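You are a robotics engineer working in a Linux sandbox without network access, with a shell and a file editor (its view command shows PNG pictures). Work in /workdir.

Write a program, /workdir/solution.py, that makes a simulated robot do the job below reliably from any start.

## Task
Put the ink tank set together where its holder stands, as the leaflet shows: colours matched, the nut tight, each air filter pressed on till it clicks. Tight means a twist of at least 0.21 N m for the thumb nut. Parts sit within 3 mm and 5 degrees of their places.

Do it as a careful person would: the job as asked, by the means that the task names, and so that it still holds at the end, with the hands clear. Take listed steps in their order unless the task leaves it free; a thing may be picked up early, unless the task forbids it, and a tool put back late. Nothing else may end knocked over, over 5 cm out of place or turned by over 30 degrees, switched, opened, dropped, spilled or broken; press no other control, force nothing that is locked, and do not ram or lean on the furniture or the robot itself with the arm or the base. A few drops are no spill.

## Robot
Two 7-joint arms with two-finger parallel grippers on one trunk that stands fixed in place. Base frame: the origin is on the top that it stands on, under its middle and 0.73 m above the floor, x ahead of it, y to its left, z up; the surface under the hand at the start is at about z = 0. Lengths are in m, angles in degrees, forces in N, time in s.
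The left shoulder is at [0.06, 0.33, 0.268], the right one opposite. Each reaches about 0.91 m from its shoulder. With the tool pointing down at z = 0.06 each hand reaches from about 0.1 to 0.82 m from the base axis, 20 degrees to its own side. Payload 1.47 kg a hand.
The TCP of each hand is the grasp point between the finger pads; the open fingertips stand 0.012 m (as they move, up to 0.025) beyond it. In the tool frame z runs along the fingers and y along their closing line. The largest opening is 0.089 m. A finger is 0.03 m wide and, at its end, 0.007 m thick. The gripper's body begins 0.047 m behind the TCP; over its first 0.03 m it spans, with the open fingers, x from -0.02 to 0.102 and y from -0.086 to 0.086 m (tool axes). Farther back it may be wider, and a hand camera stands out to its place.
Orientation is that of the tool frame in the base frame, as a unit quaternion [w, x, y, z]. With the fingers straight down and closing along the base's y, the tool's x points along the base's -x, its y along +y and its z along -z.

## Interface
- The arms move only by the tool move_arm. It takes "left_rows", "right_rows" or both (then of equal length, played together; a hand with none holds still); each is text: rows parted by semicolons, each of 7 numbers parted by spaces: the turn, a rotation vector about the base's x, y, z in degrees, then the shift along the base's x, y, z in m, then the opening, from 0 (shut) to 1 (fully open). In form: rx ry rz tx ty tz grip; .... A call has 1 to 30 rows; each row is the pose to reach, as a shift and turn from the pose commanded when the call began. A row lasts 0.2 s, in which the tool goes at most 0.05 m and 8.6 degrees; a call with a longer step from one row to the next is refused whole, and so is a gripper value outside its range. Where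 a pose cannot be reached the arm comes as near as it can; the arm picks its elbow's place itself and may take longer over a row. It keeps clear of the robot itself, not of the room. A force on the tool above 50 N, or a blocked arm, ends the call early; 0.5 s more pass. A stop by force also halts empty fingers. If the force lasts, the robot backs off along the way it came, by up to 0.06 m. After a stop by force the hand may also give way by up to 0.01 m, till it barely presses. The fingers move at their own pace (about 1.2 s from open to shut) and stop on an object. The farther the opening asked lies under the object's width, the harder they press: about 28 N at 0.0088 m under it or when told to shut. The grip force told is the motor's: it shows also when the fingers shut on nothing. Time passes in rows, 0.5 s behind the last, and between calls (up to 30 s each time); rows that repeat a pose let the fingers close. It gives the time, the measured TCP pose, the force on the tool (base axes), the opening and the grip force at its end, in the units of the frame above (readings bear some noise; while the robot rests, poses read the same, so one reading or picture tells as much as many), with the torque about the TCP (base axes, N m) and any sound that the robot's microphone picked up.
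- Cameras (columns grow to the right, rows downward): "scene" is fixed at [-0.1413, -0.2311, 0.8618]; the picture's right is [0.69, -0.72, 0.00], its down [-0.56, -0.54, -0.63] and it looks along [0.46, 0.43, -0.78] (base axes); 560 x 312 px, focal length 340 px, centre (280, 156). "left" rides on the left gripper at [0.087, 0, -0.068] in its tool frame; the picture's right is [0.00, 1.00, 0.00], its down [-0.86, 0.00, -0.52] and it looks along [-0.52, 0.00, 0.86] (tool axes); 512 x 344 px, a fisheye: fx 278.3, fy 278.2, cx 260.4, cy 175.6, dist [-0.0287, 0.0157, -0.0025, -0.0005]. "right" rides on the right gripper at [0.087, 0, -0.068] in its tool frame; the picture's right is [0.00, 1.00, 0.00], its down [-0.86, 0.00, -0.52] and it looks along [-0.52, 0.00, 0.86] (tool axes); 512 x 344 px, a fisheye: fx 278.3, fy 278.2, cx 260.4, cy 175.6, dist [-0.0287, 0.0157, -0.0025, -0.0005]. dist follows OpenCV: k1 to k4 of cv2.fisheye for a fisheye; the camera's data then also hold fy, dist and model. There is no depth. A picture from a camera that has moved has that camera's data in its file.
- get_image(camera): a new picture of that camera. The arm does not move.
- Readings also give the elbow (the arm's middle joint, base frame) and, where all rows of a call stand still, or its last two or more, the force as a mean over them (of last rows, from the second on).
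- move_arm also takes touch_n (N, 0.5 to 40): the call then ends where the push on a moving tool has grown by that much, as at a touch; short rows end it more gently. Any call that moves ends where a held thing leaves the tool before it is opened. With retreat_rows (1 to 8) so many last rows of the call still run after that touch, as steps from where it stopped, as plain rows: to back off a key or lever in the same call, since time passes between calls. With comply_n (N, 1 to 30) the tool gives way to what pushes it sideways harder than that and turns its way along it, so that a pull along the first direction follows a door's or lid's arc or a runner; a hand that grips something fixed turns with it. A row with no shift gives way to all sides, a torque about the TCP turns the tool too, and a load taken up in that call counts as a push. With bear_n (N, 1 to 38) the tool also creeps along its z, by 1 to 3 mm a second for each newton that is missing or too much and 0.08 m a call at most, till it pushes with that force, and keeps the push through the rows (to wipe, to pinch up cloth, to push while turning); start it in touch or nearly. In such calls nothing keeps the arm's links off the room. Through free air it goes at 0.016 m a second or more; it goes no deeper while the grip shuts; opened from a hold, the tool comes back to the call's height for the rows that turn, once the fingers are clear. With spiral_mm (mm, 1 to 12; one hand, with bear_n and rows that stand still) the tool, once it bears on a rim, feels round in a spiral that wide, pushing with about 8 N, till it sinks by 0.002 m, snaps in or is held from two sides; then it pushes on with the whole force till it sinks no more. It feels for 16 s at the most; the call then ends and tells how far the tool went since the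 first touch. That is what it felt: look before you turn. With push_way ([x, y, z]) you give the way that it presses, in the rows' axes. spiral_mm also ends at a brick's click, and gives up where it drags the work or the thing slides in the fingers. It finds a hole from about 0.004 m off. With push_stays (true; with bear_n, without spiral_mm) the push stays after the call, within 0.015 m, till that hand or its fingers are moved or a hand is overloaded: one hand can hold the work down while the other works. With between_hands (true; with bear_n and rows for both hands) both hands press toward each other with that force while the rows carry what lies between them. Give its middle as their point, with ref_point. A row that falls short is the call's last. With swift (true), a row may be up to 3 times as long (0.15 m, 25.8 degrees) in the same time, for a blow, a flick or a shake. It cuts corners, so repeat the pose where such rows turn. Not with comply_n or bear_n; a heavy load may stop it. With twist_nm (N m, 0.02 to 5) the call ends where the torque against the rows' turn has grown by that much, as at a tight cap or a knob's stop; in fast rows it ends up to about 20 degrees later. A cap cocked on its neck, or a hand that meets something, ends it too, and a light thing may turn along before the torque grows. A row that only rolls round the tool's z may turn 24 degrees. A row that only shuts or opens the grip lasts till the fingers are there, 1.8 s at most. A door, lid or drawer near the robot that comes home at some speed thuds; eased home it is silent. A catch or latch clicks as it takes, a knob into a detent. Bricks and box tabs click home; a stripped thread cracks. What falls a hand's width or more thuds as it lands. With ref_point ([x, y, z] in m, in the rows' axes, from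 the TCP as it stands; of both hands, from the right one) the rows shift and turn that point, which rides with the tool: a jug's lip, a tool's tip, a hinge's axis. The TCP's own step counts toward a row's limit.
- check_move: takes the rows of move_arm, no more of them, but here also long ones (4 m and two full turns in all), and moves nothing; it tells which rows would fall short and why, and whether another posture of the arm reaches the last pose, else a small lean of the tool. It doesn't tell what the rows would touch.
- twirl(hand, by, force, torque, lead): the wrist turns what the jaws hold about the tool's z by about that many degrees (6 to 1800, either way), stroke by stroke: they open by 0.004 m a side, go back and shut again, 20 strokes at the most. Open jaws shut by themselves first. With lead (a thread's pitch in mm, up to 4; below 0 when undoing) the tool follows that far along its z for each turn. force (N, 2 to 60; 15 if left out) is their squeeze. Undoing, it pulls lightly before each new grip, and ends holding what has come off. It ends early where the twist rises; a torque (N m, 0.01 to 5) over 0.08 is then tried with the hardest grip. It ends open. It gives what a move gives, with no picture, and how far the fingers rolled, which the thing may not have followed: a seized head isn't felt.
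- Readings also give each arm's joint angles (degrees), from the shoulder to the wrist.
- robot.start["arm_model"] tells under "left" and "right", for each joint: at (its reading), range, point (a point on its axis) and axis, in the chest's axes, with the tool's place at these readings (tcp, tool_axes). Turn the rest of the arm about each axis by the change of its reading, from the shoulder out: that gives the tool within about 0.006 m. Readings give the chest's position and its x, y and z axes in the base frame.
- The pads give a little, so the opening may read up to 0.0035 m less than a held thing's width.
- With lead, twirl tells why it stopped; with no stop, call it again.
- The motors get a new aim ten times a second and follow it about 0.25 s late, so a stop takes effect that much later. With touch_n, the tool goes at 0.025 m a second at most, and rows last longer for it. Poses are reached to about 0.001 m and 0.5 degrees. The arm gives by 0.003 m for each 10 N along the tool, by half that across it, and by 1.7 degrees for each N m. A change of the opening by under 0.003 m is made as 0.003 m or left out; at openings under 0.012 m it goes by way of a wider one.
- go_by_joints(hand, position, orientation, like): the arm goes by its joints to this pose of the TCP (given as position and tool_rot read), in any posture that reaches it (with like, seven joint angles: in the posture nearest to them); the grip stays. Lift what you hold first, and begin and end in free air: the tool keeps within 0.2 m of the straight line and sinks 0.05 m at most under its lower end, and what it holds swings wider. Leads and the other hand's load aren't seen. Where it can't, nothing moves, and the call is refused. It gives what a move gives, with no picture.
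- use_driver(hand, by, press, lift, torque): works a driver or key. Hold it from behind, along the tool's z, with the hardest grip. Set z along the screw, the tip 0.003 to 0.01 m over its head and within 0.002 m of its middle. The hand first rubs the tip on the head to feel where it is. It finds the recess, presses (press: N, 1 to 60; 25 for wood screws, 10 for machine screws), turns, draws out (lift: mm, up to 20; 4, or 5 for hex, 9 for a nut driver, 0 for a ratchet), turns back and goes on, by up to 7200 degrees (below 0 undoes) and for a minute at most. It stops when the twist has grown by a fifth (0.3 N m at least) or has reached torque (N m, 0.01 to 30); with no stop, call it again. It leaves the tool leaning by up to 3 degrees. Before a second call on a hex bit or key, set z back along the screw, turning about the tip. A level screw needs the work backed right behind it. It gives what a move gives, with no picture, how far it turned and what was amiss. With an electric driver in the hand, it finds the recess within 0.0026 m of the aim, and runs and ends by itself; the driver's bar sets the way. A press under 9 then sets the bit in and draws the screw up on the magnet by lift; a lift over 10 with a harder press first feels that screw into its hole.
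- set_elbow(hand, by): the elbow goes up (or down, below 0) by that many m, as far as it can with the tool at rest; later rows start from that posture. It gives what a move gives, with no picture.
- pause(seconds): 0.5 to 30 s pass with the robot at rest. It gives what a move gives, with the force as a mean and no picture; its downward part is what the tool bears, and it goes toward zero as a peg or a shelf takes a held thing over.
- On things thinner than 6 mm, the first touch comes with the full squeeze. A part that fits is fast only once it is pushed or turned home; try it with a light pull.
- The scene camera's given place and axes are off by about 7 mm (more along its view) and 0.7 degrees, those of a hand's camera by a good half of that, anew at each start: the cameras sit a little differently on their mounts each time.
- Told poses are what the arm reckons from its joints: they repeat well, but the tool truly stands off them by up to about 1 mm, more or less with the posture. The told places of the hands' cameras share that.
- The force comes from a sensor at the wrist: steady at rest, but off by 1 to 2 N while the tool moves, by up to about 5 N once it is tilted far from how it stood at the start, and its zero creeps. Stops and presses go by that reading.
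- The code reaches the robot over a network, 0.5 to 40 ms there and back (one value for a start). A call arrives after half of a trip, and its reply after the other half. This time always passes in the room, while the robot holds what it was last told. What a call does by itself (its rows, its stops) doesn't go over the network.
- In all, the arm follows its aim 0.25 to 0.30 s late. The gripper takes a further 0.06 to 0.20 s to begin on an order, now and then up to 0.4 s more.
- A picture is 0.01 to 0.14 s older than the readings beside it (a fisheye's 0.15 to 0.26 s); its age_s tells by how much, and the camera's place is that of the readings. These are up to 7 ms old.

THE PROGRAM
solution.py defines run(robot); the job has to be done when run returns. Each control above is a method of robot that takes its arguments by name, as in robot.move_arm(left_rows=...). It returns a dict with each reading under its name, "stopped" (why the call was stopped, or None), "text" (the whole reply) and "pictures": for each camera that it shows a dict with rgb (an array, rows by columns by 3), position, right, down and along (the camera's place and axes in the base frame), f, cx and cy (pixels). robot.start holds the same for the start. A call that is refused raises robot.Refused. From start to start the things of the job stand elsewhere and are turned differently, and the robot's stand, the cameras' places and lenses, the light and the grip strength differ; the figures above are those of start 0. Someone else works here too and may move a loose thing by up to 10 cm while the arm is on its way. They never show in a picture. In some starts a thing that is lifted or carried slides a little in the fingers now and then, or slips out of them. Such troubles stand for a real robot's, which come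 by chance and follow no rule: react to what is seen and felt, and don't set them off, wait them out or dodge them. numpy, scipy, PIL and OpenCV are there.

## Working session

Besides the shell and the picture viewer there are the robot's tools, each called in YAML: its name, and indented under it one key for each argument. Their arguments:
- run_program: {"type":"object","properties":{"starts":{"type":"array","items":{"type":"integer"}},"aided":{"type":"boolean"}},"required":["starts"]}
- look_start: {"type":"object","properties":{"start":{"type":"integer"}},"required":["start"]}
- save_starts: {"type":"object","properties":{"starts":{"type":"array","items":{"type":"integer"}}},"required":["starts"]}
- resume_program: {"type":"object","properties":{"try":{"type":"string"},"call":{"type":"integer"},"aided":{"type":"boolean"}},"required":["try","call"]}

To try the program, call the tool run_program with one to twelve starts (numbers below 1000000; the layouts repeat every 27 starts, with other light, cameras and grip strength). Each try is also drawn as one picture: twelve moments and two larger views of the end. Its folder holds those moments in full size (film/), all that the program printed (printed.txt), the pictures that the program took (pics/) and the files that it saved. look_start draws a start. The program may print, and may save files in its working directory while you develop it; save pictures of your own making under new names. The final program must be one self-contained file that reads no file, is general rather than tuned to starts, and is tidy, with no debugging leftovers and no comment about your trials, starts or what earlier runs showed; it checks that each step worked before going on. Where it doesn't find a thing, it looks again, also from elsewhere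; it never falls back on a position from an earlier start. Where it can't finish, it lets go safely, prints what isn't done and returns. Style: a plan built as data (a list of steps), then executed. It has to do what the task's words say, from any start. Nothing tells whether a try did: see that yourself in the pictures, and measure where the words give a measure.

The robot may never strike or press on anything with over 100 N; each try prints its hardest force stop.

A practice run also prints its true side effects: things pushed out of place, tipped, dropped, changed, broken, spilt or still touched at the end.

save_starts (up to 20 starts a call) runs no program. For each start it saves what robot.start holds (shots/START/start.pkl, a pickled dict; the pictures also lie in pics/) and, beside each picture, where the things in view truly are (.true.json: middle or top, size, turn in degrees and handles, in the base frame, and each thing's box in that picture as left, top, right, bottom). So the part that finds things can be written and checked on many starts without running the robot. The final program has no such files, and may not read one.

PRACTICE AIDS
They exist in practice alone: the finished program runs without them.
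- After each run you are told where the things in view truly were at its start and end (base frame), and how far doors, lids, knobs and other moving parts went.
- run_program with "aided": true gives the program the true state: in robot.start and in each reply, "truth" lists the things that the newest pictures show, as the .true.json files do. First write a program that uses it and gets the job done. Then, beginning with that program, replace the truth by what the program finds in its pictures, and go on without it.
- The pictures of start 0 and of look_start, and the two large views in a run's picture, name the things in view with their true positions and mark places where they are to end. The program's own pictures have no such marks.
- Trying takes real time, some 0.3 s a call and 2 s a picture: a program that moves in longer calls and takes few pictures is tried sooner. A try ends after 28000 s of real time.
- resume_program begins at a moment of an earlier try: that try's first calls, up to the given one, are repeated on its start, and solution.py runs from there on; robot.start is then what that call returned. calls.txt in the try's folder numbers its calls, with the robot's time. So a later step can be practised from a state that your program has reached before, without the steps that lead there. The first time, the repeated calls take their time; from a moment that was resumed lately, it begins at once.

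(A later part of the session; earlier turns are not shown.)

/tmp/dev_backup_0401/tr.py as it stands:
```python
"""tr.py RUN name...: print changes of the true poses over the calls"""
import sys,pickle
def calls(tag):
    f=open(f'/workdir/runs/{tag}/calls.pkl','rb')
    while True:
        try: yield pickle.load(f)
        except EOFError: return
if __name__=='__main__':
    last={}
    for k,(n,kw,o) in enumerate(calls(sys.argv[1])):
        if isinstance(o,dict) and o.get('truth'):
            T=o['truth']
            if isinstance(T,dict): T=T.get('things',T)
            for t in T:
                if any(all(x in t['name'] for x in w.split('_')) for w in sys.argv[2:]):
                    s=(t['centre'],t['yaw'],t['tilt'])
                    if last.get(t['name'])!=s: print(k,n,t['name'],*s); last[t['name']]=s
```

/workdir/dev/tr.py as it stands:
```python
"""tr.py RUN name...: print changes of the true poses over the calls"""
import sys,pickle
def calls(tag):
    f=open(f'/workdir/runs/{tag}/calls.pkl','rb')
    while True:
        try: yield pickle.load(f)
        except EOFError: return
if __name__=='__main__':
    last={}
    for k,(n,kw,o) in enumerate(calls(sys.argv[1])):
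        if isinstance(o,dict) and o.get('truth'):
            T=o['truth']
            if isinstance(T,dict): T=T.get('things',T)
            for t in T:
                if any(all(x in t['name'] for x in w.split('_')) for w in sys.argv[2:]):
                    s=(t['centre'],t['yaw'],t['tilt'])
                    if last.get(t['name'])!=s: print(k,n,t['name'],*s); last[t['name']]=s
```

```bash
cd /workdir/dev; cat p9_job.py
```

```text
# ---------------------------------------------------------------- the job

SWEEP = [((0.16, 0.55), 0), ((0.40, 0.50), 0), ((0.27, 0.56), -90), ((0.28, 0.30), -90), ((0.15, 0.15), 0),
         ((0.40, 0.17), 0), ((0.28, 0.05), 90), ((0.28, -0.18), 90), ((0.39, -0.12), 0), ((0.15, -0.12), 0)]
RESTING = (0.01, 0.01, STILL, STILL, STILL, 0.2)  # slack of a pose that can only have been pushed along
STANDING = (0.002, 0.002, 0.0003, 0.001, 0.001, 0.003)  # and of the holder's from one view to the next
SEATED = (0.0005, 0.0005, 0.0005, 0.003, 0.003, 0.003)  # and of a part in its seat
TRIES = 10


@dataclass
class Seat:
    """A part's place in the holder's frame, with two heights over it."""
    at: np.ndarray
    rim: float  # where the part first meets what it goes into or onto
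    rest: float = 0.0  # where it comes to rest till it is turned or pressed home


def make_seats(inks):
    lid = POCKET_FLOOR + LID_TOP
    seats = {"clamp bar": Seat(shift(z=lid), STUD_TOP - lid),
             "thumb nut": Seat(shift(z=lid + BAR_THICK), 0.011, 0.0056)}
    for name, ink in INKS.items():
        y = POCKETS[inks.index(ink)]
        seats[f"{name} tank"] = Seat(shift(SPIGOT, y, POCKET_FLOOR), HOLDER_TOP - POCKET_FLOOR)
        seats[f"{name} filter"] = Seat(shift(0, y, POCKET_FLOOR + NIPPLE_TOP - 0.0087), 0.0068, 0.0013)
    return seats


def levelled(at, about=(0, 0, 0)):
    """The same pose without its tilt; the point about stays where it is."""
    rot = turn(Z, heading(at[:3, 0]))
    return pose(rot, apply(at, about) - rot @ about)


class Job:
    """The steps that a plan is made of. Each raises Trouble unless it has seen or felt that it worked."""

    def __init__(self, robot):
        self.things = make_things()
        self.holder = self.things["holder"]
        self.room = Room([Chain(robot.start, hand).shoulder for hand in ("left", "right")], list(self.things.values()))
        self.arms = [Arm(robot, hand, self.room) for hand in ("left", "right")]
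        self.arm = None  # the one at work
        self.inks = self.seats = None
        self.fitted, self.clicked, self.astray = [], [], []
        self.sweeps = 0
        self.troubled = False

    # ---- looking

    def employ(self, arm):
        """Put this arm to work, with the other one parked out of its way."""
        if arm is not self.arm:
            idle = self.arms[arm is self.arms[0]]
            idle.body.neighbour = arm.body.balls(arm.joints)
            idle.travel(idle.body.parking)
            for one, other in permutations(self.arms):
                one.body.neighbour = other.body.balls(other.body.chain.inverse(other.body.parking)[0])
            self.arm = arm
        if self.seats and not arm.calibrated:
            views = self.circle(self.holder.middle, 4)
            balance(arm.lens, views)
            self.calibrate(views)

    def sweep(self):
        """Views of the whole area, from other sides each time."""
        self.sweeps += 1
        turned, slant = (0, 150, -70)[self.sweeps % 3 - 1], 20 if self.sweeps < 4 else 35
        return sum((self.arm.look_at(np.r_[xy, 0.02], side + turned, slant, 0.36) for xy, side in SWEEP), [])

    def circle(self, target, count, distance=0.25):
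        """Close views of a place from all round."""
        outward = heading(target - self.arm.body.chain.shoulder)
        sides = outward + (np.arange(count) - (count - 1) / 2) * 360 / count
        if self.arm.joints[6] > 0:
            sides = sides[::-1]
        views = sum((self.arm.look_at(target, side, 32, distance) for side in sides), [])
        if not views:
            raise Trouble("there is no way to get a close look")
        return views

    def calibrate(self, views):
        """Find how the hand's camera truly sits, and with it where and which way round the holder stands."""
        lens, holder, fits = self.arm.lens, self.holder, []
        for offset in product((0, -0.008, 0.008), repeat=2):
            lens.error = error = np.r_[offset, np.zeros(4)]
            for sighting, flip in product(Search(self.room, holder, views).run(holder.middle, 0.15)[:1], (0, 180)):
                start = levelled(sighting.at) @ shift(SPIGOT) @ pose(turn(Z, flip)) @ shift(-SPIGOT)
                start[2, 3], lens.error = BOARD_TOP, error
                fits.append((*calibrate(lens, holder.shape, start, views, self.room.others(holder)), lens.error))
            if any(share > 0.72 for _, share, _ in fits):
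                break
        if not any(share > 0.52 for _, share, _ in fits):
            lens.error = np.zeros(6)
            raise Trouble("the holder doesn't look as it should")
        at, _, lens.error = max(fits, key=lambda fit: fit[1])
        holder.at, self.arm.calibrated = levelled(at), True

    def read_patches(self, views):
        """The inks that the holder's patches ask for, pocket by pocket."""
        votes = np.zeros((len(POCKETS), BLACK + 1))
        for view, (k, y) in product(views, enumerate(POCKETS)):
            points = apply(self.holder.at, [(x, y + d, z) for x, z in ((-0.033, POCKET_FLOOR), (-0.023, 0.022))
                                            for d in (-0.007, 0, 0.007)])
            uv = view.project(points)
            shown = view.lens.shows(uv) & (view.cast(unit(points - view.camera[:3, 3]), self.room.others())[0] == PATCH)
            votes[k] += [sample(like, uv) @ shown for like in view.like[:BLACK + 1]]
        inks = max(permutations(INKS.values()), key=lambda order: votes[range(len(order)), order].sum())
        if (votes.argmax(1) == inks).sum() < 3:
            raise Trouble("the holder's patches can't be read")
        return inks

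    def assembly(self, *but):
        """The holder's shape with the parts that are in it."""
        parts = [solid.shifted(self.seats[part.name].at[:3, 3])
                 for part in self.fitted if part not in but for solid in part.shape.solids]
        return Shape(holder_shape(self.inks).solids + parts, 0.005)

    def confirm(self, thing, guess, strictness=1.0):
        """Look for a thing closely round where it is guessed to be."""
        least = strictness * thing.plain
        for _ in range(2):
            middle = apply(guess, thing.shape.middle)
            search = Search(self.room, thing, self.circle(middle, 3, 0.23 + 0.6 * thing.shape.radius))
            sightings = search.run(middle, 0.16)[:1]
            if not any(sighting.rank > least for sighting in sightings):
                sightings.append(search.fit(guess, LEANING))
            best = max(sightings, key=lambda sighting: sighting.rank)
            if np.linalg.norm(apply(best.at, thing.shape.middle) - middle) < 0.04:
                if best.rank > least:
                    thing.at = best.at
                return best.rank > least
            guess = best.at
        return False

    def locate(self, thing, sweeps=3):
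        """Make sure where a thing is: first where it was, then wherever new sweeps suggest."""
        if thing.at is not None and self.confirm(thing, thing.at):
            return True
        for strictness in (1.0, 0.85, 0.7)[:sweeps]:
            sightings = Search(self.room, thing, self.sweep()).run()
            if any(self.confirm(thing, sighting.at, strictness) for sighting in sightings[:3]):
                return True
        if thing is not self.holder:
            thing.at = None
        return False

    def watch(self, view, near, *but):
        """Make sure that the loose things round a place still are where they were."""
        moved = []
        for thing in self.room.things:
            if thing not in but and thing.at is not None and np.linalg.norm(thing.middle[:2] - near[:2]) < 0.22:
                match = view.match(thing.shape, thing.at, 3, self.room.others(thing))
                if match.expected > 20 and match.weight.sum() < 0.25 * match.expected and thing.doubts < 2:
                    thing.doubts += 1
                    moved.append(thing)
        if moved:
            raise Trouble(f"the {moved[0].name} is no longer where it was", *moved)

    def follow_holder(self, seat):
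        """Look at the holder from where the hand is, which also shows how a part sits in the fingers."""
        holder, view = self.holder, self.arm.look()
        at, share = refine(holder.shape, holder.at, [view], STANDING, self.room.others(holder), reaches=(5, 3, 2, 2))
        if share < 0.4:
            raise Trouble("the holder is no longer where it was", holder)
        holder.at = levelled(at, seat.at[:3, 3])
        return view

    def sits(self, thing):
        """Whether a part has been found at its seat."""
        seat = self.seats[thing.name]
        off = inv(self.holder.at @ seat.at) @ thing.at
        turned = 0 if thing.is_round else min(gap(off, pose(turn(Z, spin)))[1] for spin in thing.spins)
        return (math.hypot(*apply(off, thing.shape.middle)[:2] - thing.shape.middle[:2]) < 0.003
                and -0.004 < off[2, 3] < seat.rest + 0.004 and max(turned, tilt_of(off) / (1 + thing.is_round)) < 5)

    def seen_height(self, part, views, *heights):
        """At which of these heights over its seat the views show a part, or None."""
        others = [(self.assembly(part), self.holder.at), *self.room.others(self.holder, part)]
        at = self.holder.at @ self.seats[part.name].at
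        share, height = max((refine(part.shape, shift(z=height) @ at, views, SEATED, others, reaches=(3, 2))[1], height)
                            for height in set(heights))
        return height if share > (0.12 if part.paint == METAL else 0.3) else None

    # ---- handling

    def take(self, thing, move):
        arm = self.arm
        arm.travel(move.take)
        arm.set_grip(move.width + 2 * GAP)
        view, take = arm.look(), move.take
        self.watch(view, thing.middle, thing)
        for closer in True, False:
            at, share = refine(thing.shape, thing.at, [view], RESTING, self.room.others(thing))
            if share < 0.35 or np.linalg.norm(apply(at, thing.shape.middle) - thing.middle) > 0.006:
                raise Trouble(f"the {thing.name} is no longer where it was", thing)
            take, thing.at = at @ inv(thing.at) @ take, at
            if not closer or gap(arm.tool, take)[0] < 0.11:
                break
            arm.go(backed(take, 0.07))
            view = arm.look()
        arm.go(backed(take, gap(arm.tool, take)[0] - 0.005))
        if arm.creep(take) > 0.003:
            arm.body.refused.append(take)
            raise Trouble(f"the hand met something on its way to the {thing.name}", thing)
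        if arm.stopped:
            arm.step(0.001 * Z)
        short = apply(inv(arm.tool), take[:3, 3]) * (1, 0, 1)
        arm.take_up(thing, shift(*short) @ move.held, move.width)
        arm.rise()

    def put_down(self, *ups):
        """Put the part in the hand down on a free spot, with the first of these axes up that can be."""
        arm, thing = self.arm, self.arm.load
        arm.look()
        for up in ups:
            places, costs = resting_places(arm.body, thing, up)
            merit = arm.body.appraise(places @ inv(arm.held), arm.width, self.room.obstacles()) - costs
            if np.isfinite(merit).any():
                break
        else:
            raise Trouble(f"there is no place for the {thing.name}")
        place = places[merit.argmax()]
        arm.travel(place @ inv(arm.held))
        self.watch(arm.look(), place[:3, 3])
        tool = place @ inv(arm.held)
        if arm.creep(backed(tool, 0.012)) > 0.003 or arm.creep(shift(z=0.008) @ tool) > 0.003:
            arm.body.refused.append(tool)
            raise Trouble(f"something is in the way of the {thing.name}")
        arm.creep(shift(z=-DROP - 0.002) @ tool, 4.0)
        arm.release()
        arm.rise()

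    def lower(self, seat, twin):
        """Let the part in the hand down onto its seat; tell whether it got there."""
        arm = self.arm

        def over(height):
            return shift(z=height) @ self.holder.at @ twin @ inv(arm.held)

        def spare():
            return arm.tool[2, 3] - over(seat.rest)[2, 3]

        if arm.creep(over(seat.rim + 0.012)) > 0.003:
            return False
        self.follow_holder(seat)
        arm.go(over(seat.rim + 0.005))
        arm.step(np.zeros(3))
        tare, slack = arm.force, min(0.006, (seat.rim - seat.rest) / 2)
        for reach_mm in 2, 4, None:
            arm.creep(shift(z=-spare() - 0.004) @ arm.tool)
            if abs(spare()) > slack:
                arm.look()  # it may only have slid in the fingers
            if abs(spare()) < slack:
                return True
            if reach_mm and spare() > 0:
                arm.feel_for_hole(reach_mm, tare)
        return False

    def insert(self, seat):
        arm, thing = self.arm, self.arm.load
        twins = thing.twins(seat.at)

        def merits():
            return arm.body.appraise(self.holder.at @ twins @ inv(arm.held), arm.width, self.room.obstacles())

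        best = merits().argmax()
        arm.travel(self.holder.at @ twins[best] @ inv(arm.held))
        arm.heard = ""
        for _ in range(2):
            self.follow_holder(seat)
            if not np.isfinite(merits()[best]):
                raise Trouble(f"the {thing.name} can't be fitted as it is held")
            if self.lower(seat, twins[best]) or "snap" in arm.heard:
                break
            arm.rise()
        else:
            raise Trouble(f"the {thing.name} doesn't go on", self.holder)
        arm.release()
        thing.at = shift(z=seat.rest) @ self.holder.at @ seat.at
        if "snap" in arm.heard:
            self.clicked.append(thing)
        arm.go(shift(z=0.05) @ arm.tool)
        if self.seen_height(thing, [self.follow_holder(seat)], seat.rest, 0.0) is None:
            raise Trouble(f"the {thing.name} doesn't look seated")

    def come_over(self, thing, width, tips):
        """Bring the fingers, that far open, to just over a fitted round part; tell the pose with their tips at that height."""
        seat = self.seats[thing.name]
        held = shift(z=finger_reach(width) + tips) @ pose(turn(X, 180))
        twins, others = thing.twins(seat.at), [(self.assembly(thing), self.holder.at), *self.room.obstacles(self.holder)]
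        for arm in sorted(self.arms, key=lambda a: a is not self.arm):
            merit = arm.body.appraise(self.holder.at @ twins @ inv(held), width, others)
            if np.isfinite(merit).any():
                break
        else:
            raise Trouble(f"no hand gets at the {thing.name}")
        self.employ(arm)
        place = twins[merit.argmax()] @ inv(held)
        if gap(arm.tool, self.holder.at @ place)[1] < 20 and math.dist(arm.tool[:2, 3], (self.holder.at @ place)[:2, 3]) < 0.015:
            arm.go(shift(z=0.04) @ self.holder.at @ place)
        else:
            arm.travel(self.holder.at @ place)
        self.follow_holder(seat)
        return self.holder.at @ place

    def recover(self):
        """Get the hand free and up, find what is astray, and put down what the hand still holds."""
        arm = self.arm
        if arm:
            if not arm.load and arm.grip == 0:
                arm.release()
            arm.rise()
        while self.astray:
            thing = self.astray.pop()
            if thing in self.room.things:
                self.locate(thing, 3 if thing is self.holder else 1)
        if arm and arm.load:
            self.put_down(*arm.load.ups)
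        self.troubled = False

    # ---- the steps

    def survey(self):
        """Find the board, the holder, the inks that it asks for and the loose parts."""
        self.seats = None
        self.employ(self.arms[0])
        views = self.sweep()
        balance(self.arm.lens, views)
        sightings = self.room.find_board(views) and Search(self.room, self.holder, views).run()
        if not sightings:
            raise Trouble("the holder isn't found")
        self.holder.at = sightings[0].at
        close = self.circle(self.holder.middle, 4)
        self.calibrate(close)
        self.inks = self.read_patches(close)
        self.holder.shape = self.assembly()
        self.room.find_board(views + close)
        for thing in list(self.things.values())[1:]:
            thing.at, sightings = None, Search(self.room, thing, views + close).run()
            if sightings and sightings[0].rank > thing.plain:
                thing.at = sightings[0].at
            elif not any(self.confirm(thing, sighting.at) for sighting in sightings[:3]):
                self.locate(thing, 1)
            if len(thing.props) > 1 and thing.at is not None and thing.at[2, 3] > BOARD_TOP + BLOCK_HEIGHT / 2:
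                self.room.fixtures["blocks"] = blocks_shape(), thing.at
        self.seats = make_seats(self.inks)

    def fit(self, name):
        """Bring a part to its seat, by way of a free spot where it can't be taken as it has to go in."""
        thing, seat = self.things[name], self.seats[name]
        for _ in range(4):
            if not self.locate(thing):
                raise Hopeless(f"the {name} isn't found")
            if self.sits(thing):
                break
            choice = choose_move([arm.body for arm in self.arms], thing, self.holder.at @ seat.at)
            if choice is None:
                raise Trouble(f"no hand gets at the {name}")
            k, move = choice
            self.employ(self.arms[k])
            self.take(thing, move)
            if move.up is None:
                self.insert(seat)
                break
            self.put_down(move.up, *thing.ups)
        else:
            raise Trouble(f"the {name} can't be taken as it has to go in")
        self.room.things.remove(thing)
        self.fitted.append(thing)
        self.holder.shape = self.assembly()
        for other in self.room.things:
            other.doubts = 0

    def tighten(self, name):
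        """Run the nut down till it takes the torque, and try that it holds; where it binds on the way, back it off."""
        nut, seat = self.things[name], self.seats[name]
        width = nut.holds[0].width
        height = np.clip(nut.at[2, 3] - (self.holder.at @ seat.at)[2, 3], 0, seat.rest)
        for backing in (), (-1,), (-2,):
            home, arm = self.come_over(nut, width, 0.014)[:3, 3], self.arm
            arm.set_grip(width + 2 * GAP)
            for turns in *backing, *[2] * 6:
                if arm.creep(tool_down(home + height * Z, heading(arm.tool[:3, 0]))) > 0.003:
                    raise Trouble("the hand met something on its way to the nut", self.holder)
                height = max(0.0, height - PITCH * arm.twirl(turns))
                nut.at = shift(z=height) @ self.holder.at @ seat.at
                if turns > 0 and arm.stopped and arm.resists_twist(NUT_TEST):
                    break
            else:
                raise Trouble("the nut doesn't get tight")
            arm.go(shift(z=0.05) @ arm.tool)
            if height < 0.001 or self.seen_height(nut, [self.follow_holder(seat)], 0.0, 0.004) == 0:
                return
        raise Trouble("the nut binds before it is down")

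    def click(self, name):
        """Press a filter home with the shut fingertips."""
        thing = self.things[name]
        if thing in self.clicked:
            return
        top = self.come_over(thing, 0.0, FILTER_HEIGHT)
        arm = self.arm
        arm.set_grip(0.0)
        arm.go(shift(z=0.01) @ top)
        arm.heard = ""
        if not 0.001 < arm.creep(shift(z=-0.004) @ top, 3.0) < 0.011:
            raise Trouble(f"the {name} isn't felt where it should be", self.holder)
        if "snap" not in arm.heard and not arm.press_till_click():
            raise Trouble(f"the {name} doesn't click")
        self.clicked.append(thing)

    def review(self):
        """Look at the finished set from all round."""
        holder = self.holder
        views = self.circle(holder.middle, 3, 0.27)
        holder.at = levelled(refine(holder.shape, holder.at, views, STANDING, self.room.others(holder))[0])
        for part in self.fitted:
            if self.seen_height(part, views, 0.0) is None:
                raise Trouble(f"the {part.name} doesn't look seated")

    def withdraw(self):
        if self.arm:
            self.arm.travel(self.arm.body.parking)


# ---------------------------------------------------------------- the plan

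@dataclass(eq=False)
class Step:
    title: str
    action: callable
    arguments: tuple = ()
    needs: tuple = ()  # the steps that have to have worked before it
    tries: int = TRIES


def make_plan(job):
    survey = Step("find the holder and the parts", job.survey, tries=3)
    tanks = [Step(f"put the {ink} tank into its pocket", job.fit, (f"{ink} tank",), (survey,)) for ink in INKS]
    bar = Step("lay the clamp bar over the tanks", job.fit, ("clamp bar",), tuple(tanks))
    nut = Step("put the thumb nut on the stud", job.fit, ("thumb nut",), (bar,))
    tight = Step("tighten the thumb nut", job.tighten, ("thumb nut",), (nut,), 3)
    plan = [survey, *tanks, bar, nut, tight]
    for ink in INKS:
        on = Step(f"put the {ink} filter on its tank", job.fit, (f"{ink} filter",), (nut,))
        plan += [on, Step(f"press the {ink} filter till it clicks", job.click, (f"{ink} filter",), (on,), 4)]
    return plan + [Step("check the finished set", job.review, (), tuple(plan), 2),
                   Step("take the hands clear", job.withdraw, tries=4)]


def attempt(robot, job, step):
    """Try a step till it has worked; tell whether it has."""
    for _ in range(step.tries):
        try:
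            if job.troubled:
                job.recover()
            step.action(*step.arguments)
            return True
        except (Trouble, robot.Refused) as trouble:
            print(f"{step.title}: {trouble}")
            job.troubled = True
            job.astray += [thing for thing in getattr(trouble, "astray", ()) if thing not in job.astray]
            if isinstance(trouble, Hopeless):
                break
    return False


def run(robot):
    job = Job(robot)
    undone = []
    for step in make_plan(job):
        if any(need in undone for need in step.needs) or not attempt(robot, job, step):
            undone.append(step)
    print("Not done: " + "; ".join(step.title for step in undone) if undone else "The set is put together.")
```

```bash
cd /workdir/dev; cat devlib.py | head -60; python3 - <<'E'
import json
for s in (0,3,9,17,22):
    t=json.load(open(f'/workdir/shots/{s}/pics/000_scene.true.json'))
    L=t if isinstance(t,list) else t.get('things',t)
    for o in L:
        if not any(k in o['name'] for k in('tank','filter','nut')) or 'holder' in o['name']: print(s,{k:v for k,v in o.items() if k!='box'})
E
cat t_plan.py; cat tail.py
```

```text
from core import *
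import pickle,json
from PIL import Image
np.set_printoptions(precision=4,suppress=True,linewidth=200)
def truth(s): return {t['name']:t for t in json.load(open(f'/workdir/shots/{s%27}/pics/000_scene.true.json'))['things']}
def toolof(r,h):
    w,x,y,z=r[h+'_tool_rot']; return pose(Rotation.from_quat([x,y,z,w]).as_matrix(),r[h+'_position'])
def whiten(lens,views):
    px=[]
    for v in views:
        u,w=np.meshgrid(np.arange(0,512,3),np.arange(0,220,3))
        g=v.on_level(u,w,0.0)
        ok=(g[...,0]>0.08)&(g[...,0]<0.5)&(g[...,1]>-0.3)&(g[...,1]<0.7)
        px.append(v.raw[w[ok],u[ok]])
    px=np.vstack(px).astype(float); lum=px.sum(1)
    level=np.percentile(lum,92)
    top=px[(lum>np.percentile(lum,80))&(px.max(1)<250)]
    c=np.median(top/top.sum(1,keepdims=True),0)
    lens.white=c*level
def loadviews(f):
    L=pickle.load(open(f,'rb')); lens={}; V=[]
    for e in L:
        h=e['cam']
        if h not in lens: lens[h]=Lens(e['pic'])
        v=View(e['pic'],lens[h],toolof(e['read'],h),e['read'][h+'_opening']); v.hand=h; v.tag=e['tag']; V.append(v)
    for h in lens:
        vs=[v for v in V if v.hand==h]
        whiten(lens[h],[v for v in vs if v.tag=='survey'] or vs)
        for v in vs: v.develop()
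    return V,lens
def draw(v,items,scale=3,crop=None,matches=()):
    im=np.uint8(np.clip(v.raw/v.lens.white*230,0,255))
    im=cv2.resize(im,None,fx=scale,fy=scale,interpolation=cv2.INTER_CUBIC)
    for sh,at in items:
        p=v.borders(sh,at)[0]
        for u in v.project(apply(at,p)) if len(p) else []:
            cv2.circle(im,tuple(np.int32((u+0.5)*scale)),1,(255,0,0),-1)
    for m in matches:
        for u in m.target: cv2.circle(im,tuple(np.int32((u+0.5)*scale)),1,(0,255,0),-1)
    if crop is not None:
        c,(w,h)=crop; u=np.int32((v.project(np.array(c))+.5)*scale)
        u=np.clip(u,-2000,3000); M=np.float32([[1,0,w/2-u[0]],[0,1,h/2-u[1]]]); im=cv2.warpAffine(im,M,(w,h))
    return im
def sheet(ims,n,f):
    h=max(i.shape[0] for i in ims); w=max(i.shape[1] for i in ims)
    W=np.zeros((h*-(-len(ims)//n),w*n,3),np.uint8)
    for k,i in enumerate(ims): W[h*(k//n):h*(k//n)+i.shape[0],w*(k%n):w*(k%n)+i.shape[1]]=i
    Image.fromarray(W).save(f)
def classmap(v):
    pal=np.array([[0,0,0],[0,255,255],[255,0,255],[255,255,0],[255,0,0],[200,200,200]],float)
    im=np.tensordot(v.like[:6].transpose(1,2,0),pal,1)+v.like[BOARD][...,None]*[0,40,120]
    return np.uint8(np.clip(im,0,255))

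import os
def truepose(t):
    """pose of an upright truth entry in my frames"""
    return pose(turn(Z,t['yaw']+90),[*t['centre'][:2],t['foot_top_z'][0]])
def calviews(s):
    errs=pickle.load(open('/workdir/dev/errs2.pkl','rb'))[0]
    V,lens=loadviews(f'/workdir/runs/006_start{s}/log.pkl')
0 {'name': 'clamp bar', 'centre': [0.232, -0.065, 0.026], 'size': [0.194, 0.028, 0.01], 'yaw': -90.0, 'tilt': 0, 'foot_top_z': [0.021, 0.031]}
0 {'name': 'leaflet', 'centre': [0.635, 0.175, 0.133], 'size': [0.42, 0.193, 0.265], 'yaw': -90.0, 'tilt': 0, 'foot_top_z': [0.0, 0.265]}
0 {'name': 'blue project board', 'centre': [0.355, 0.175, 0.011], 'size': [0.74, 0.34, 0.021], 'yaw': -90.0, 'tilt': 0, 'foot_top_z': [0.0, 0.021]}
0 {'name': 'tank holder', 'centre': [0.262, 0.175, 0.064], 'size': [0.212, 0.088, 0.11], 'yaw': -90.0, 'tilt': 0, 'foot_top_z': [0.009, 0.12]}
3 {'name': 'clamp bar', 'centre': [0.232, -0.065, 0.026], 'size': [0.194, 0.028, 0.01], 'yaw': -90.0, 'tilt': 0, 'foot_top_z': [0.021, 0.031]}
3 {'name': 'leaflet', 'centre': [0.635, 0.175, 0.133], 'size': [0.42, 0.193, 0.265], 'yaw': -90.0, 'tilt': 0, 'foot_top_z': [0.0, 0.265]}
3 {'name': 'blue project board', 'centre': [0.355, 0.175, 0.011], 'size': [0.74, 0.34, 0.021], 'yaw': -90.0, 'tilt': 0, 'foot_top_z': [0.0, 0.021]}
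3 {'name': 'tank holder', 'centre': [0.262, 0.175, 0.064], 'size': [0.212, 0.088, 0.11], 'yaw': -90.0, 'tilt': 0, 'foot_top_z': [0.009, 0.12]}
9 {'name': 'clamp bar', 'centre': [0.232, -0.065, 0.026], 'size': [0.194, 0.028, 0.01], 'yaw': -90.0, 'tilt': 0, 'foot_top_z': [0.021, 0.031]}
9 {'name': 'leaflet', 'centre': [0.635, 0.175, 0.133], 'size': [0.42, 0.193, 0.265], 'yaw': -90.0, 'tilt': 0, 'foot_top_z': [0.0, 0.265]}
9 {'name': 'blue project board', 'centre': [0.355, 0.175, 0.011], 'size': [0.74, 0.34, 0.021], 'yaw': -90.0, 'tilt': 0, 'foot_top_z': [0.0, 0.021]}
9 {'name': 'tank holder', 'centre': [0.262, 0.175, 0.064], 'size': [0.212, 0.088, 0.11], 'yaw': -90.0, 'tilt': 0, 'foot_top_z': [0.009, 0.12]}
17 {'name': 'clamp bar', 'centre': [0.182, -0.065, 0.026], 'size': [0.194, 0.028, 0.01], 'yaw': -90.0, 'tilt': 0, 'foot_top_z': [0.021, 0.031]}
17 {'name': 'leaflet', 'centre': [0.585, 0.175, 0.133], 'size': [0.42, 0.193, 0.265], 'yaw': -90.0, 'tilt': 0, 'foot_top_z': [0.0, 0.265]}
17 {'name': 'blue project board', 'centre': [0.305, 0.175, 0.011], 'size': [0.74, 0.34, 0.021], 'yaw': -90.0, 'tilt': 0, 'foot_top_z': [0.0, 0.021]}
17 {'name': 'tank holder', 'centre': [0.212, 0.175, 0.064], 'size': [0.212, 0.088, 0.11], 'yaw': -90.0, 'tilt': 0, 'foot_top_z': [0.009, 0.12]}
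22 {'name': 'clamp bar', 'centre': [0.232, -0.065, 0.026], 'size': [0.194, 0.028, 0.01], 'yaw': -90.0, 'tilt': 0, 'foot_top_z': [0.021, 0.031]}
22 {'name': 'leaflet', 'centre': [0.642, 0.16, 0.133], 'size': [0.42, 0.193, 0.265], 'yaw': -90.0, 'tilt': 0, 'foot_top_z': [0.0, 0.265]}
22 {'name': 'blue project board', 'centre': [0.355, 0.175, 0.011], 'size': [0.74, 0.34, 0.021], 'yaw': -90.0, 'tilt': 0, 'foot_top_z': [0.0, 0.021]}
22 {'name': 'tank holder', 'centre': [0.262, 0.175, 0.064], 'size': [0.212, 0.088, 0.11], 'yaw': -90.0, 'tilt': 0, 'foot_top_z': [0.009, 0.12]}
import sys,time; sys.path.insert(0,'/workdir/dev')
from devlib import *
def seats():
    S={}
    for n,y in zip(INKS,POCKETS): S[n+' tank']=shift(SPIGOT,y,POCKET_FLOOR); S[n+' filter']=shift(0,y,0.1005)
    S['clamp bar']=shift(0,0,.088); S['thumb nut']=shift(0,0,.098); return S
ORDER=[n+' tank' for n in INKS]+['clamp bar','thumb nut']+[n+' filter' for n in INKS]
KNOWN={(0,'black tank'):(73,Y),(4,'cyan filter'):(-177,Y),(7,'yellow filter'):(16,Y),(8,'thumb nut'):(180,Y),(11,'black tank'):(153,-X),(13,'yellow filter'):(86,Y),(14,'magenta tank'):(-126,-Y),(16,'black tank'):(132,-Y),(17,'magenta tank'):(-171,-X),(24,'black tank'):(148,Y)}
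def world(s,flip=0):
    st=pickle.load(open(f'/workdir/shots/{s}/start.pkl','rb')); T=truth(s)
    th=make_things(); room=Room([np.array((.06,.33,.268)),np.array((.06,-.33,.268))],list(th.values()))
    b=T['blue project board']; at=shift(*b['centre'][:2],0); xs,ys=np.array([-.17,.17]),np.array([-.37,.37])
    room.board=Shape([box(xs,ys,(-.01,.009),BOARD)]),at; room.ground.append((Shape([box(xs*1.012,ys*1.006,(-.1,.009),BOARD)]),at))
    room.fixtures['leaflet']=Shape([box((-0.005, 0.03), around(0, 0.56), (-0.01, 0.34), HIDDEN)]), at @ pose(turn(Y, 35), (xs[1] + 0.008, 0, 0))
    for n,t in th.items():
        tr=T.get(tname(n))
        if tr is None and n=='holder': tr=truth(0)[tname(n)]
        if tr is None: print('no truth',n); continue
        off=np.array([0.002,0,.055] if n=='holder' else [0,0,.05] if 'tank' in n else [0,0,.005] if 'bar' in n else [0,0,.014] if 'nut' in n else [0,0,.0105])
        R=turn(Z,tr['yaw']+90)
        if tr['tilt']>150: R=upward(-Z)
        elif tr['tilt']>45:
            h,up=KNOWN.get((s,n),(tr['yaw']+flip,Y)); R=upward(up); R=turn(Z,h-heading(R[:,2]))@R
        elif tr['tilt']>5: R=turn(Y,-tr['tilt'])@R
        t.at=pose(R,tr['centre']-R@off)
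    room.fixtures['blocks']=blocks_shape(),th['clamp bar'].at.copy()
    bodies=[Body(st,h,room) for h in('left','right')]
    for a,b in (bodies,bodies[::-1]): a.neighbour=b.balls(b.chain.inverse(b.parking)[0])
    return st,th,room,bodies
if __name__=='__main__':
  for a in sys.argv[1:]:
    s,flip=(int(a[:-1]),180) if a[-1]=='f' else (int(a),0)
    st,th,room,bodies=world(s,flip); S=seats(); out=[]; t0=time.time()
    for n in ORDER:
        t=th[n]
        if t.at is None: continue
        seat=th['holder'].at@S[n]
        for k in range(4):
            t1=time.time(); r=choose_move(bodies,t,seat)
            if r is None: out.append('\n   NONE %s %s'%(n,t.middle)); break
            k,m=r; B=bodies[k]
            places,costs=(t.twins(seat),0) if m.up is None else resting_places(B,t,m.up)
            mm=B.appraise(places@inv(m.held),m.width,room.obstacles(t))-costs; P=places[mm.argmax()]
            if k or m.up is not None or m.merit<7.5 or mm.max()<7:
                out.append('\n   %s %s at %s merit %.1f/%.1f w %.3f tilt %.0f/%.0f %s t %.1f'%('LR'[k],n,t.middle.round(3),m.merit,mm.max(),m.width,180-tilt_of(m.take),180-tilt_of(P@inv(m.held)),'' if m.up is None else 'stage %s %s'%(m.up.round(1),P[:2,3].round(2)),time.time()-t1))
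            if min(clearance(carried(m.take[None],hb),hb[:,3],room.barred)[0] for hb in [hand_balls(m.width+.012)])<.012: out.append('\n      near base %s %.3f'%(n,min(clearance(carried(m.take[None],hb),hb[:,3],room.barred)[0] for hb in [hand_balls(m.width+.012)])))
            t.at=P if m.up is None else t.rested(np.eye(3) if t.is_round and m.up[2]>.5 else P[:3,:3],apply(P,t.shape.middle)[:2],.009)
            if m.up is None: break
        t.at=seat
    print(a,'t %.0f'%(time.time()-t0),''.join(out),flush=True)


# ================= development only
import pickle, time, functools, traceback, os
np.set_printoptions(precision=4, suppress=True, linewidth=220)
class Dev:
    out=None; clock=0; n=0; npic=0; truth=None; depth=0
def say(*a):
    if Dev.out is None: Dev.out=open(os.environ.get('DEVLOG','log.txt'),'w')
    print('%4d %5.0f'%(Dev.n,Dev.clock),*a,file=Dev.out,flush=True)
def mm(v): return '['+' '.join('%.1f'%(1000*x) for x in v)+']'
def sp(at): return 'None' if at is None else mm(at[:3,3])+' tilt %.1f yaw %.1f'%(tilt_of(at),heading(at[:3,0]))
class Proxy:
    def __init__(s,robot):
        s.r,s.start,s.Refused=robot,robot.start,robot.Refused; s.f=open('calls.pkl','wb'); s.dump('start',{},robot.start)
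    def dump(s,name,kw,o):
        if isinstance(o,dict):
            o=dict(o); o['pictures']={c:dict(p,rgb=cv2.imencode('.png',p['rgb'])[1]) for c,p in (o.get('pictures') or {}).items()}
        pickle.dump((name,kw,o),s.f); s.f.flush()
    def __getattr__(s,name):
        def f(**kw):
            Dev.n+=1
            try: o=getattr(s.r,name)(**kw)
            except s.Refused as e: s.dump(name,kw,str(e)); say('REFUSED',name,str(e)[:200]); raise
            s.dump(name,kw,o); note(name,kw,o); return o
        return f
def note(name,kw,o):
    Dev.clock=o.get('clock',Dev.clock)
    if name=='get_image': Dev.npic+=1; return
    h=kw.get('hand') or ('right' if 'right_rows' in kw else 'left')
    odd=o.get('stopped') or o.get('heard') or 'out of reach' in o['text']
    if odd or name=='twirl' or any(k in kw for k in('touch_n','bear_n','twist_nm')) or (name=='move_arm' and kw[h+'_rows'].count(';')in(0,2)):
        opts={k:v for k,v in kw.items() if 'rows' not in k and k not in('position','orientation','like','hand')}
        say('    .',name,opts or '',mm(o[h+'_position']),'F',o[h+'_ft_force'],'op',o[h+'_opening'],'HEARD '+str(o['heard']) if o.get('heard') else '',(o.get('stopped') or '').split('): ')[-1][:70],[l[:150] for l in o['text'].split('\n') if 'out of reach' in l or 'since the first' in l or 'rolled' in l] or '')
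def hook(owner,name,after=None,before=None):
    g=globals(); f=g[name] if owner is None else getattr(owner,name)
    @functools.wraps(f)
    def w(*a,**k):
        if before: before(*a,**k)
        r=f(*a,**k)
        if after: after(r,*a,**k)
        return r
    if owner is None: g[name]=w
    else: setattr(owner,name,w)
def quiet(owner,name):
    f=globals()[name] if owner is None else getattr(owner,name)
    def w(*a,**k):
        Dev.depth+=1
        try: return f(*a,**k)
        finally: Dev.depth-=1
    if owner is None: globals()[name]=w
    else: setattr(owner,name,w)
quiet(Search,'run'); quiet(None,'find_load')
Dev.best=[]
def _ref(r,shape,at,views,*a,**k):
    Dev.best.append(r[1])
    if not Dev.depth: say('  refine pic',Dev.npic,'r %.3f'%shape.radius,'d',mm(apply(r[0],shape.middle)-apply(at,shape.middle)),'rot',Rotation.from_matrix(r[0][:3,:3]@at[:3,:3].T).as_rotvec(degrees=True).round(1),'share %.2f'%r[1])
hook(None,'refine',_ref)
hook(None,'calibrate',lambda r,lens,*a:say('  calibrate',sp(r[0]),'share %.2f'%r[1],mm(lens.error)))
hook(Search,'run',lambda r,s,*a:say('  search',s.thing.name,'pic',Dev.npic,len(s.views),'views:',' | '.join('%s q %.2f sh %.2f'%(sp(x.at),x.quality,x.share) for x in r[:3])))
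hook(None,'find_load',lambda r,v,sh,at:say('  in hand pic',Dev.npic,'d',mm((apply(r,sh.middle)-apply(at,sh.middle))@v.tool[:3,:3]),'rot %.1f'%gap(r,at)[1],'shares %.2f %.2f'%(Dev.best[0],max(Dev.best))),lambda *a:Dev.best.clear())
hook(Job,'seen_height',lambda r,s,p,*a:say('  seated',p.name,r,np.round(Dev.best,2)),lambda *a:Dev.best.clear())
quiet(Job,'seen_height')
hook(None,'choose_move',lambda r,b,t,s:say('  move',None if r is None else '%s merit %.1f w %.3f up %s tool %s held %s'%('LR'[r[0]],r[1].merit,r[1].width,r[1].up,sp(r[1].take),mm(r[1].held[:3,3]))))
def _watch(s,view,near,*but):
    o=[]
    for t in s.room.things:
        if t not in but and t.at is not None and np.linalg.norm(t.middle[:2]-near[:2])<0.22:
            m=view.match(t.shape,t.at,3,s.room.others(t))
            if m.expected>20: o.append('%s %.2f/%d'%(t.name,m.weight.sum()/m.expected,m.expected))
    say('  watch pic',Dev.npic,o)
hook(Job,'watch',None,_watch)
hook(Job,'lower',lambda r,s,seat,twin:say('  lowered',r,'off',mm((s.arm.tool@s.arm.held)[:3,3]-(s.holder.at@seat.at)[:3,3]),'rest %.1f'%(seat.rest*1000)))
hook(Job,'read_patches',lambda r,*a:say('  inks',r))
hook(Room,'find_board',lambda r,s,v:say('  board',r and (sp(s.board[1]),mm(s.board[0].high))))
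hook(Job,'put_down',lambda r,s,*a:say('  put down',sp(s.room.things[-1].at)))
hook(Body,'route',lambda r,*a:(r is None or len(r)>1) and say('  route',r and len(r)))
hook(Body,'vantage',lambda r,s,t,*a:r is None and say('  no vantage',t))
hook(None,'attempt',None,lambda r,j,s:say('STEP',s.title))
hook(Trouble,'__init__',lambda r,s,*a:say('TROUBLE',a[0]))
def _end(r,robot,job,step):
    if not r: say('FAILED',step.title)
hook(None,'attempt',_end)
_run=run
def run(robot):
    _run(Proxy(robot)); say('END pics',Dev.npic,'cpu %.0f'%time.process_time(),'MB',__import__('resource').getrusage(0).ru_maxrss//1024)
```

```bash
cd /workdir/dev; python3 - <<'E'
import json
print([ (s,)+tuple(t['centre'][:2])+(t['yaw'],t['size'][1]) for s in range(27) for t in json.load(open(f'/workdir/shots/{s}/pics/000_scene.true.json'))['things'] if t['name']=='leaflet'])
E
cat pv.py st.py; grep -n "black filter" ../runs/015_start49/log.txt | cut -c1-230 | tail -12
```

```text
[(0, 0.635, 0.175, -90.0, 0.193), (1, 0.64, 0.194, -91.0, 0.193), (2, 0.643, 0.152, -90.0, 0.193), (3, 0.635, 0.175, -90.0, 0.193), (4, 0.642, 0.175, -89.0, 0.193), (5, 0.635, 0.175, -90.0, 0.193), (6, 0.637, 0.16, -89.0, 0.193), (7, 0.642, 0.165, -90.0, 0.193), (8, 0.64, 0.174, -91.0, 0.193), (9, 0.635, 0.175, -90.0, 0.193), (10, 0.635, 0.175, -90.0, 0.193), (11, 0.635, 0.175, -90.0, 0.193), (12, 0.635, 0.175, -90.0, 0.193), (13, 0.643, 0.133, -90.0, 0.193), (14, 0.635, 0.175, -90.0, 0.193), (15, 0.635, 0.175, -90.0, 0.193), (16, 0.635, 0.137, -90.0, 0.193), (17, 0.585, 0.175, -90.0, 0.193), (18, 0.635, 0.175, -90.0, 0.193), (19, 0.642, 0.221, -90.0, 0.193), (20, 0.64, 0.174, -89.0, 0.193), (21, 0.64, 0.183, -89.0, 0.193), (22, 0.642, 0.16, -90.0, 0.193), (23, 0.635, 0.175, -90.0, 0.193), (24, 0.642, 0.199, -91.0, 0.193), (25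, 0.635, 0.175, -90.0, 0.193), (26, 0.635, 0.175, -90.0, 0.193)]
import sys; sys.path.insert(0,'/workdir/dev')
from devlib import *
from tr import calls
tag=sys.argv[1]; want=[int(x) for x in sys.argv[2:]]; n=0; ims=[]
for name,kw,o in calls(tag):
    if name=='get_image':
        n+=1
        if n in want: ims.append(cv2.imdecode(list(o['pictures'].values())[0]['rgb'],1))
sheet(ims,min(3,len(ims)),'/tmp/a.png')
from devlib import *
from replay import loadcalls
class Run:
    def __init__(s,tag):
        s.L=loadcalls('/workdir/runs/'+tag); s.S=pickle.load(open(f'/tmp/st_{tag}.pkl','rb')); s.things=make_things(); s.lens={}
    def view(s,n):
        st=s.S[n-1]; h=st['hand']; pic=s.L[st['call']][2]['pictures'][h]
        if h not in s.lens: s.lens[h]=Lens(s.L[0][2]['pictures'][h])
        last=[x for x in s.S if x['hand']==h][-1]
        s.lens[h].error,s.lens[h].white=last['error'],last['white']
        v=View(pic,s.lens[h],st['tool'],st['opening']); v.st=st; return v
472: 889  1476   search black filter pic 221 3 views: [262.3 180.9 64.4] tilt 167.3 yaw 0.1 q 0.97 sh 0.48 | [120.7 315.0 14.7] tilt 175.6 yaw -0.3 q 0.83 sh 0.34 | [264.6 167.4 67.0] tilt 179.8 yaw -0.0 q 0.94 sh 0.32
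474: 898  1492   search black filter pic 224 3 views: [294.0 127.9 42.4] tilt 6.0 yaw 0.5 q 0.80 sh 0.41 | [282.6 178.0 67.0] tilt 179.8 yaw -0.0 q 0.95 sh 0.19 | [300.2 134.5 42.5] tilt 15.4 yaw 0.1 q 0.81 sh 0.17
476: 928  1538   search black filter pic 234 10 views: [68.3 -10.1 10.2] tilt 90.0 yaw -60.4 q 0.73 sh 0.31 | [316.0 103.3 56.2] tilt 90.0 yaw -94.7 q 0.89 sh 0.16
477: 937  1562   search black filter pic 237 3 views: [53.5 -21.1 21.0] tilt 179.8 yaw -0.0 q 0.87 sh 0.16
479: 946  1575   search black filter pic 240 3 views: [305.4 117.7 53.4] tilt 64.7 yaw -71.9 q 0.82 sh 0.18
481: 976  1620   search black filter pic 250 10 views: [54.0 -9.2 12.8] tilt 176.1 yaw 0.5 q 0.72 sh 0.41 | [295.5 121.3 46.0] tilt 0.0 yaw -0.0 q 0.90 sh 0.37 | [293.7 152.9 43.4] tilt 11.2 yaw 0.2 q 0.81 sh 0.37
482: 985  1652   search black filter pic 253 3 views: [56.7 -21.8 14.8] tilt 171.3 yaw -0.6 q 0.79 sh 0.25
484: 994  1663   search black filter pic 256 3 views: [310.3 83.8 14.6] tilt 83.7 yaw -100.5 q 0.95 sh 0.29 | [306.6 217.3 20.3] tilt 3.2 yaw -0.1 q 0.95 sh 0.24
486:1003  1680   search black filter pic 259 3 views: [272.0 76.7 66.1] tilt 165.5 yaw 0.8 q 0.96 sh 0.50 | [309.7 105.1 57.6] tilt 62.6 yaw -97.2 q 0.88 sh 0.34 | [308.1 253.6 30.0] tilt 179.8 yaw 0.0 q 0.83 sh 0.32
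487:1012  1697   search black filter pic 262 3 views: [295.0 111.5 67.0] tilt 179.8 yaw -0.1 q 0.91 sh 0.27 | [311.4 221.7 65.7] tilt 170.9 yaw 1.1 q 0.81 sh 0.15
489:1012  1697 TROUBLE the black filter isn't found
490:1012  1697 FAILED put the black filter on its tank
```

```bash
cd /workdir/dev; python3 pv.py 015_start49 228 229 230 231 240 246; python3 -c "
from PIL import Image
Image.open('/workdir/shots/0/pics/000_scene.png').resize((1120,624),Image.LANCZOS).save('/tmp/b.png')"
```

```text
(no output)
```

View /tmp/a.png

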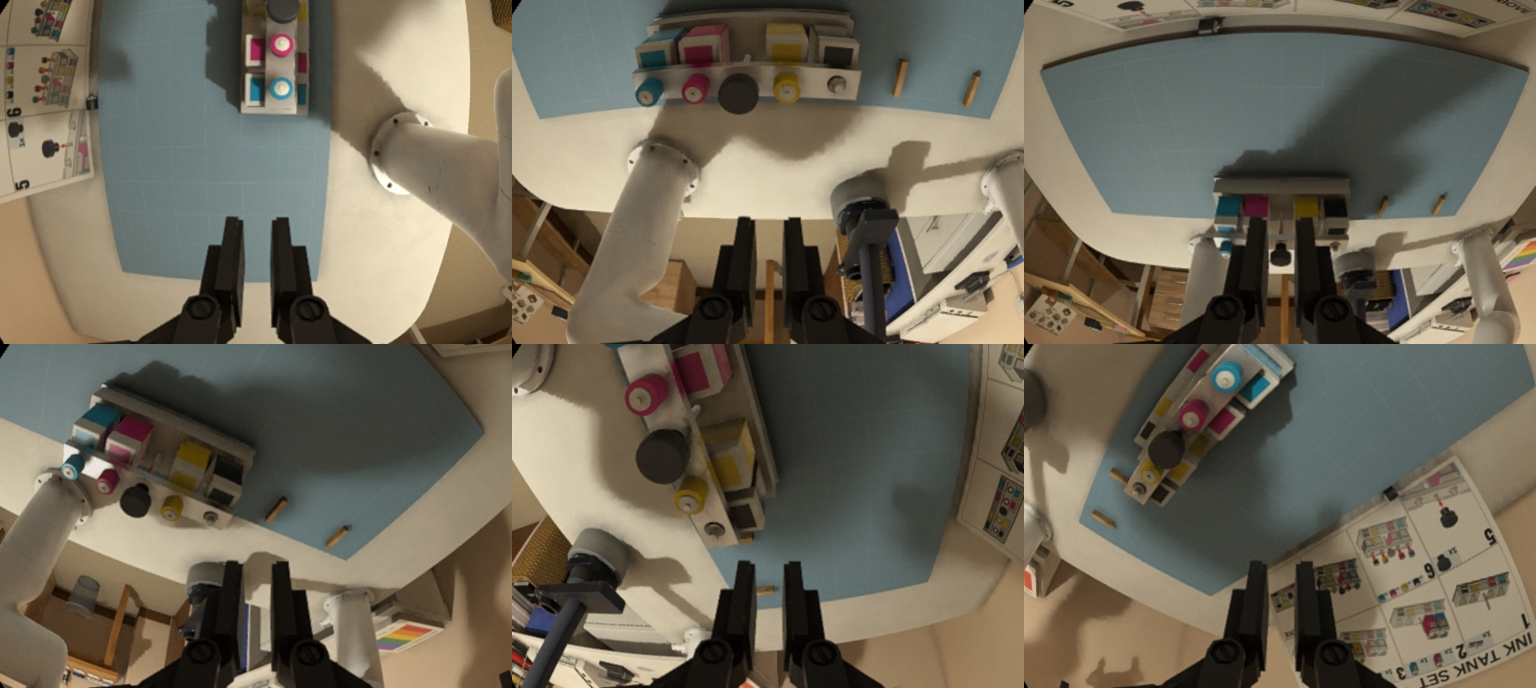

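View /tmp/b.png

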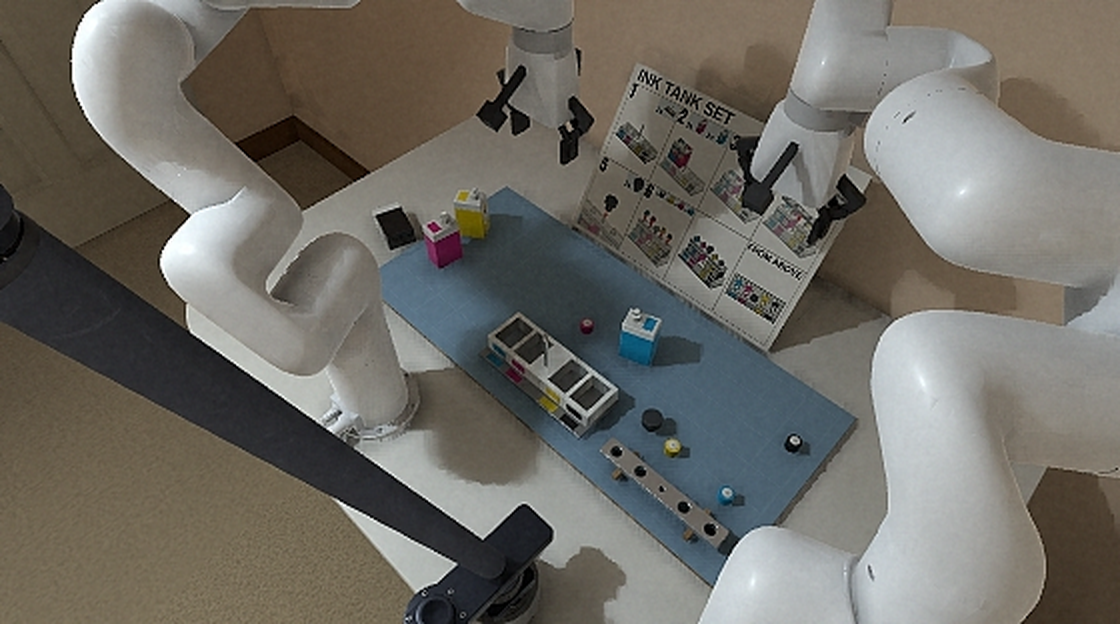

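```bash
cd /workdir/dev; cat falls.py | head -30; python3 falls.py 013 | cut -c1-170 | grep -i -E "filter|nut"; python3 falls.py 015 | cut -c1-170 | grep -i -E "filter|nut"; cat replay.py
```

```text
import sys,glob,re; sys.path.insert(0,'/workdir/dev')
from tr import calls
import numpy as np
for d in sorted(glob.glob(f'/workdir/runs/{sys.argv[1]}*')):
    tag=d.split('/')[-1]; ev={}
    for l in open(d+'/log.txt'):
        m=re.match(r'\s*(\d+) .*TROUBLE the (.*) slipped',l)
        if m: ev[int(m[1])]=m[2]
    if not ev: continue
    pend=[]
    for k,(n,kw,o) in enumerate(calls(tag)):
        if k in ev: pend.append([k,ev[k],np.array(o['left_position']),None])
        for p in pend:
            if isinstance(o,dict) and o.get('truth') and k<p[0]+12:
                T=o['truth']; T=T.get('things',T) if isinstance(T,dict) else T
                for t in T:
                    if all(w in t['name'] for w in p[1].split()): p[3]=t
    for k,name,pos,t in pend:
        print(tag[2:],k,name,'from',pos.round(2),'to',t and '%s tilt %d dist %.2f'%(t['centre'],t['tilt'],np.linalg.norm(pos[:2]-t['centre'][:2])))
3_start31 296 thumb nut from [0.42 0.18 0.19] to [0.361, 0.163, 0.023] tilt 180 dist 0.06
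3_start35 336 thumb nut from [ 0.17 -0.05  0.18] to [0.21, -0.052, 0.024] tilt 94 dist 0.04
5_start45 621 yellow filter from [0.13 0.03 0.18] to [0.202, 0.158, 0.019] tilt 88 dist 0.14
5_start46 643 yellow filter from [ 0.29 -0.02  0.18] to [0.298, -0.178, 0.02] tilt 0 dist 0.16
5_start46 733 black filter from [ 0.41 -0.11  0.16] to [0.389, -0.059, 0.019] tilt 88 dist 0.06
5_start49 395 thumb nut from [0.42 0.27 0.1 ] to [0.399, 0.309, 0.023] tilt 180 dist 0.05
5_start49 746 black filter from [ 0.47 -0.02  0.16] to [0.536, 0.252, 0.01] tilt 86 dist 0.28
"""replay.py RUNDIR [module.py]: rerun a program against calls.pkl; saves /tmp/st_<run>.pkl with the state at each look."""
import sys,os,pickle,cv2,types,copy,numpy as np
def loadcalls(d):
    L=[]; f=open(d+'/calls.pkl','rb')
    while True:
        try: n,kw,o=pickle.load(f)
        except EOFError: break
        if isinstance(o,dict):
            o['pictures']={c:dict(p,rgb=cv2.imdecode(p['rgb'],1)) for c,p in o['pictures'].items()}
        L.append((n,kw,o))
    return L
class Done(BaseException): pass
class Fake:
    class Refused(Exception): pass
    def __init__(s,L): s.L=L; s.start=L[0][2]; s.k=1
    def __getattr__(s,name):
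        def f(**kw):
            if s.k>=len(s.L): raise Done('out of calls')
            n,k2,o=s.L[s.k]
            if n!=name: raise Done(f'diverged at {s.k}: {name} vs {n}')
            s.k+=1
            if isinstance(o,str): raise s.Refused(o)
            return o
        return f
if __name__=='__main__':
    d=os.path.abspath(sys.argv[1].rstrip('/')); src=sys.argv[2] if len(sys.argv)>2 else d+'/solution.py'
    text=open(src).read(); tag=os.path.basename(d)
    os.makedirs('/tmp/rp_'+tag,exist_ok=True); L=loadcalls(d); os.chdir('/tmp/rp_'+tag)
    m=types.ModuleType('sol'); sys.modules['sol']=m; exec(compile(text,src,'exec'),m.__dict__)
    S=[]; J=[]
    oi=m.Job.__init__
    def init(s,*a): oi(s,*a); J.append(s)
    m.Job.__init__=init
    ol=m.Arm.look; fake=Fake(L)
    def look(s,*a,**k):
        before=None if s.held is None else s.held.copy()
        v=ol(s,*a,**k); j=J[0]
        S.append(dict(n=len(S)+1,call=fake.k-1,hand=s.hand,tool=s.tool.copy(),opening=s.opening,error=s.lens.error.copy(),white=s.lens.white.copy(),
            load=s.load and s.load.name,before=before,held=None if s.held is None else s.held.copy(),
            things={n:None if t.at is None else t.at.copy() for n,t in j.things.items()},fitted=[t.name for t in j.fitted],inks=j.inks,
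            board=j.room.board and (j.room.board[0].high,j.room.board[1])))
        return v
    m.Arm.look=look
    try: m.run(fake)
    except Done as e: print('replay:',e)
    pickle.dump(S,open(f'/tmp/st_{tag}.pkl','wb')); print(len(S),'looks')
    import resource; print('peak MB',resource.getrusage(resource.RUSAGE_SELF).ru_maxrss//1024)
```

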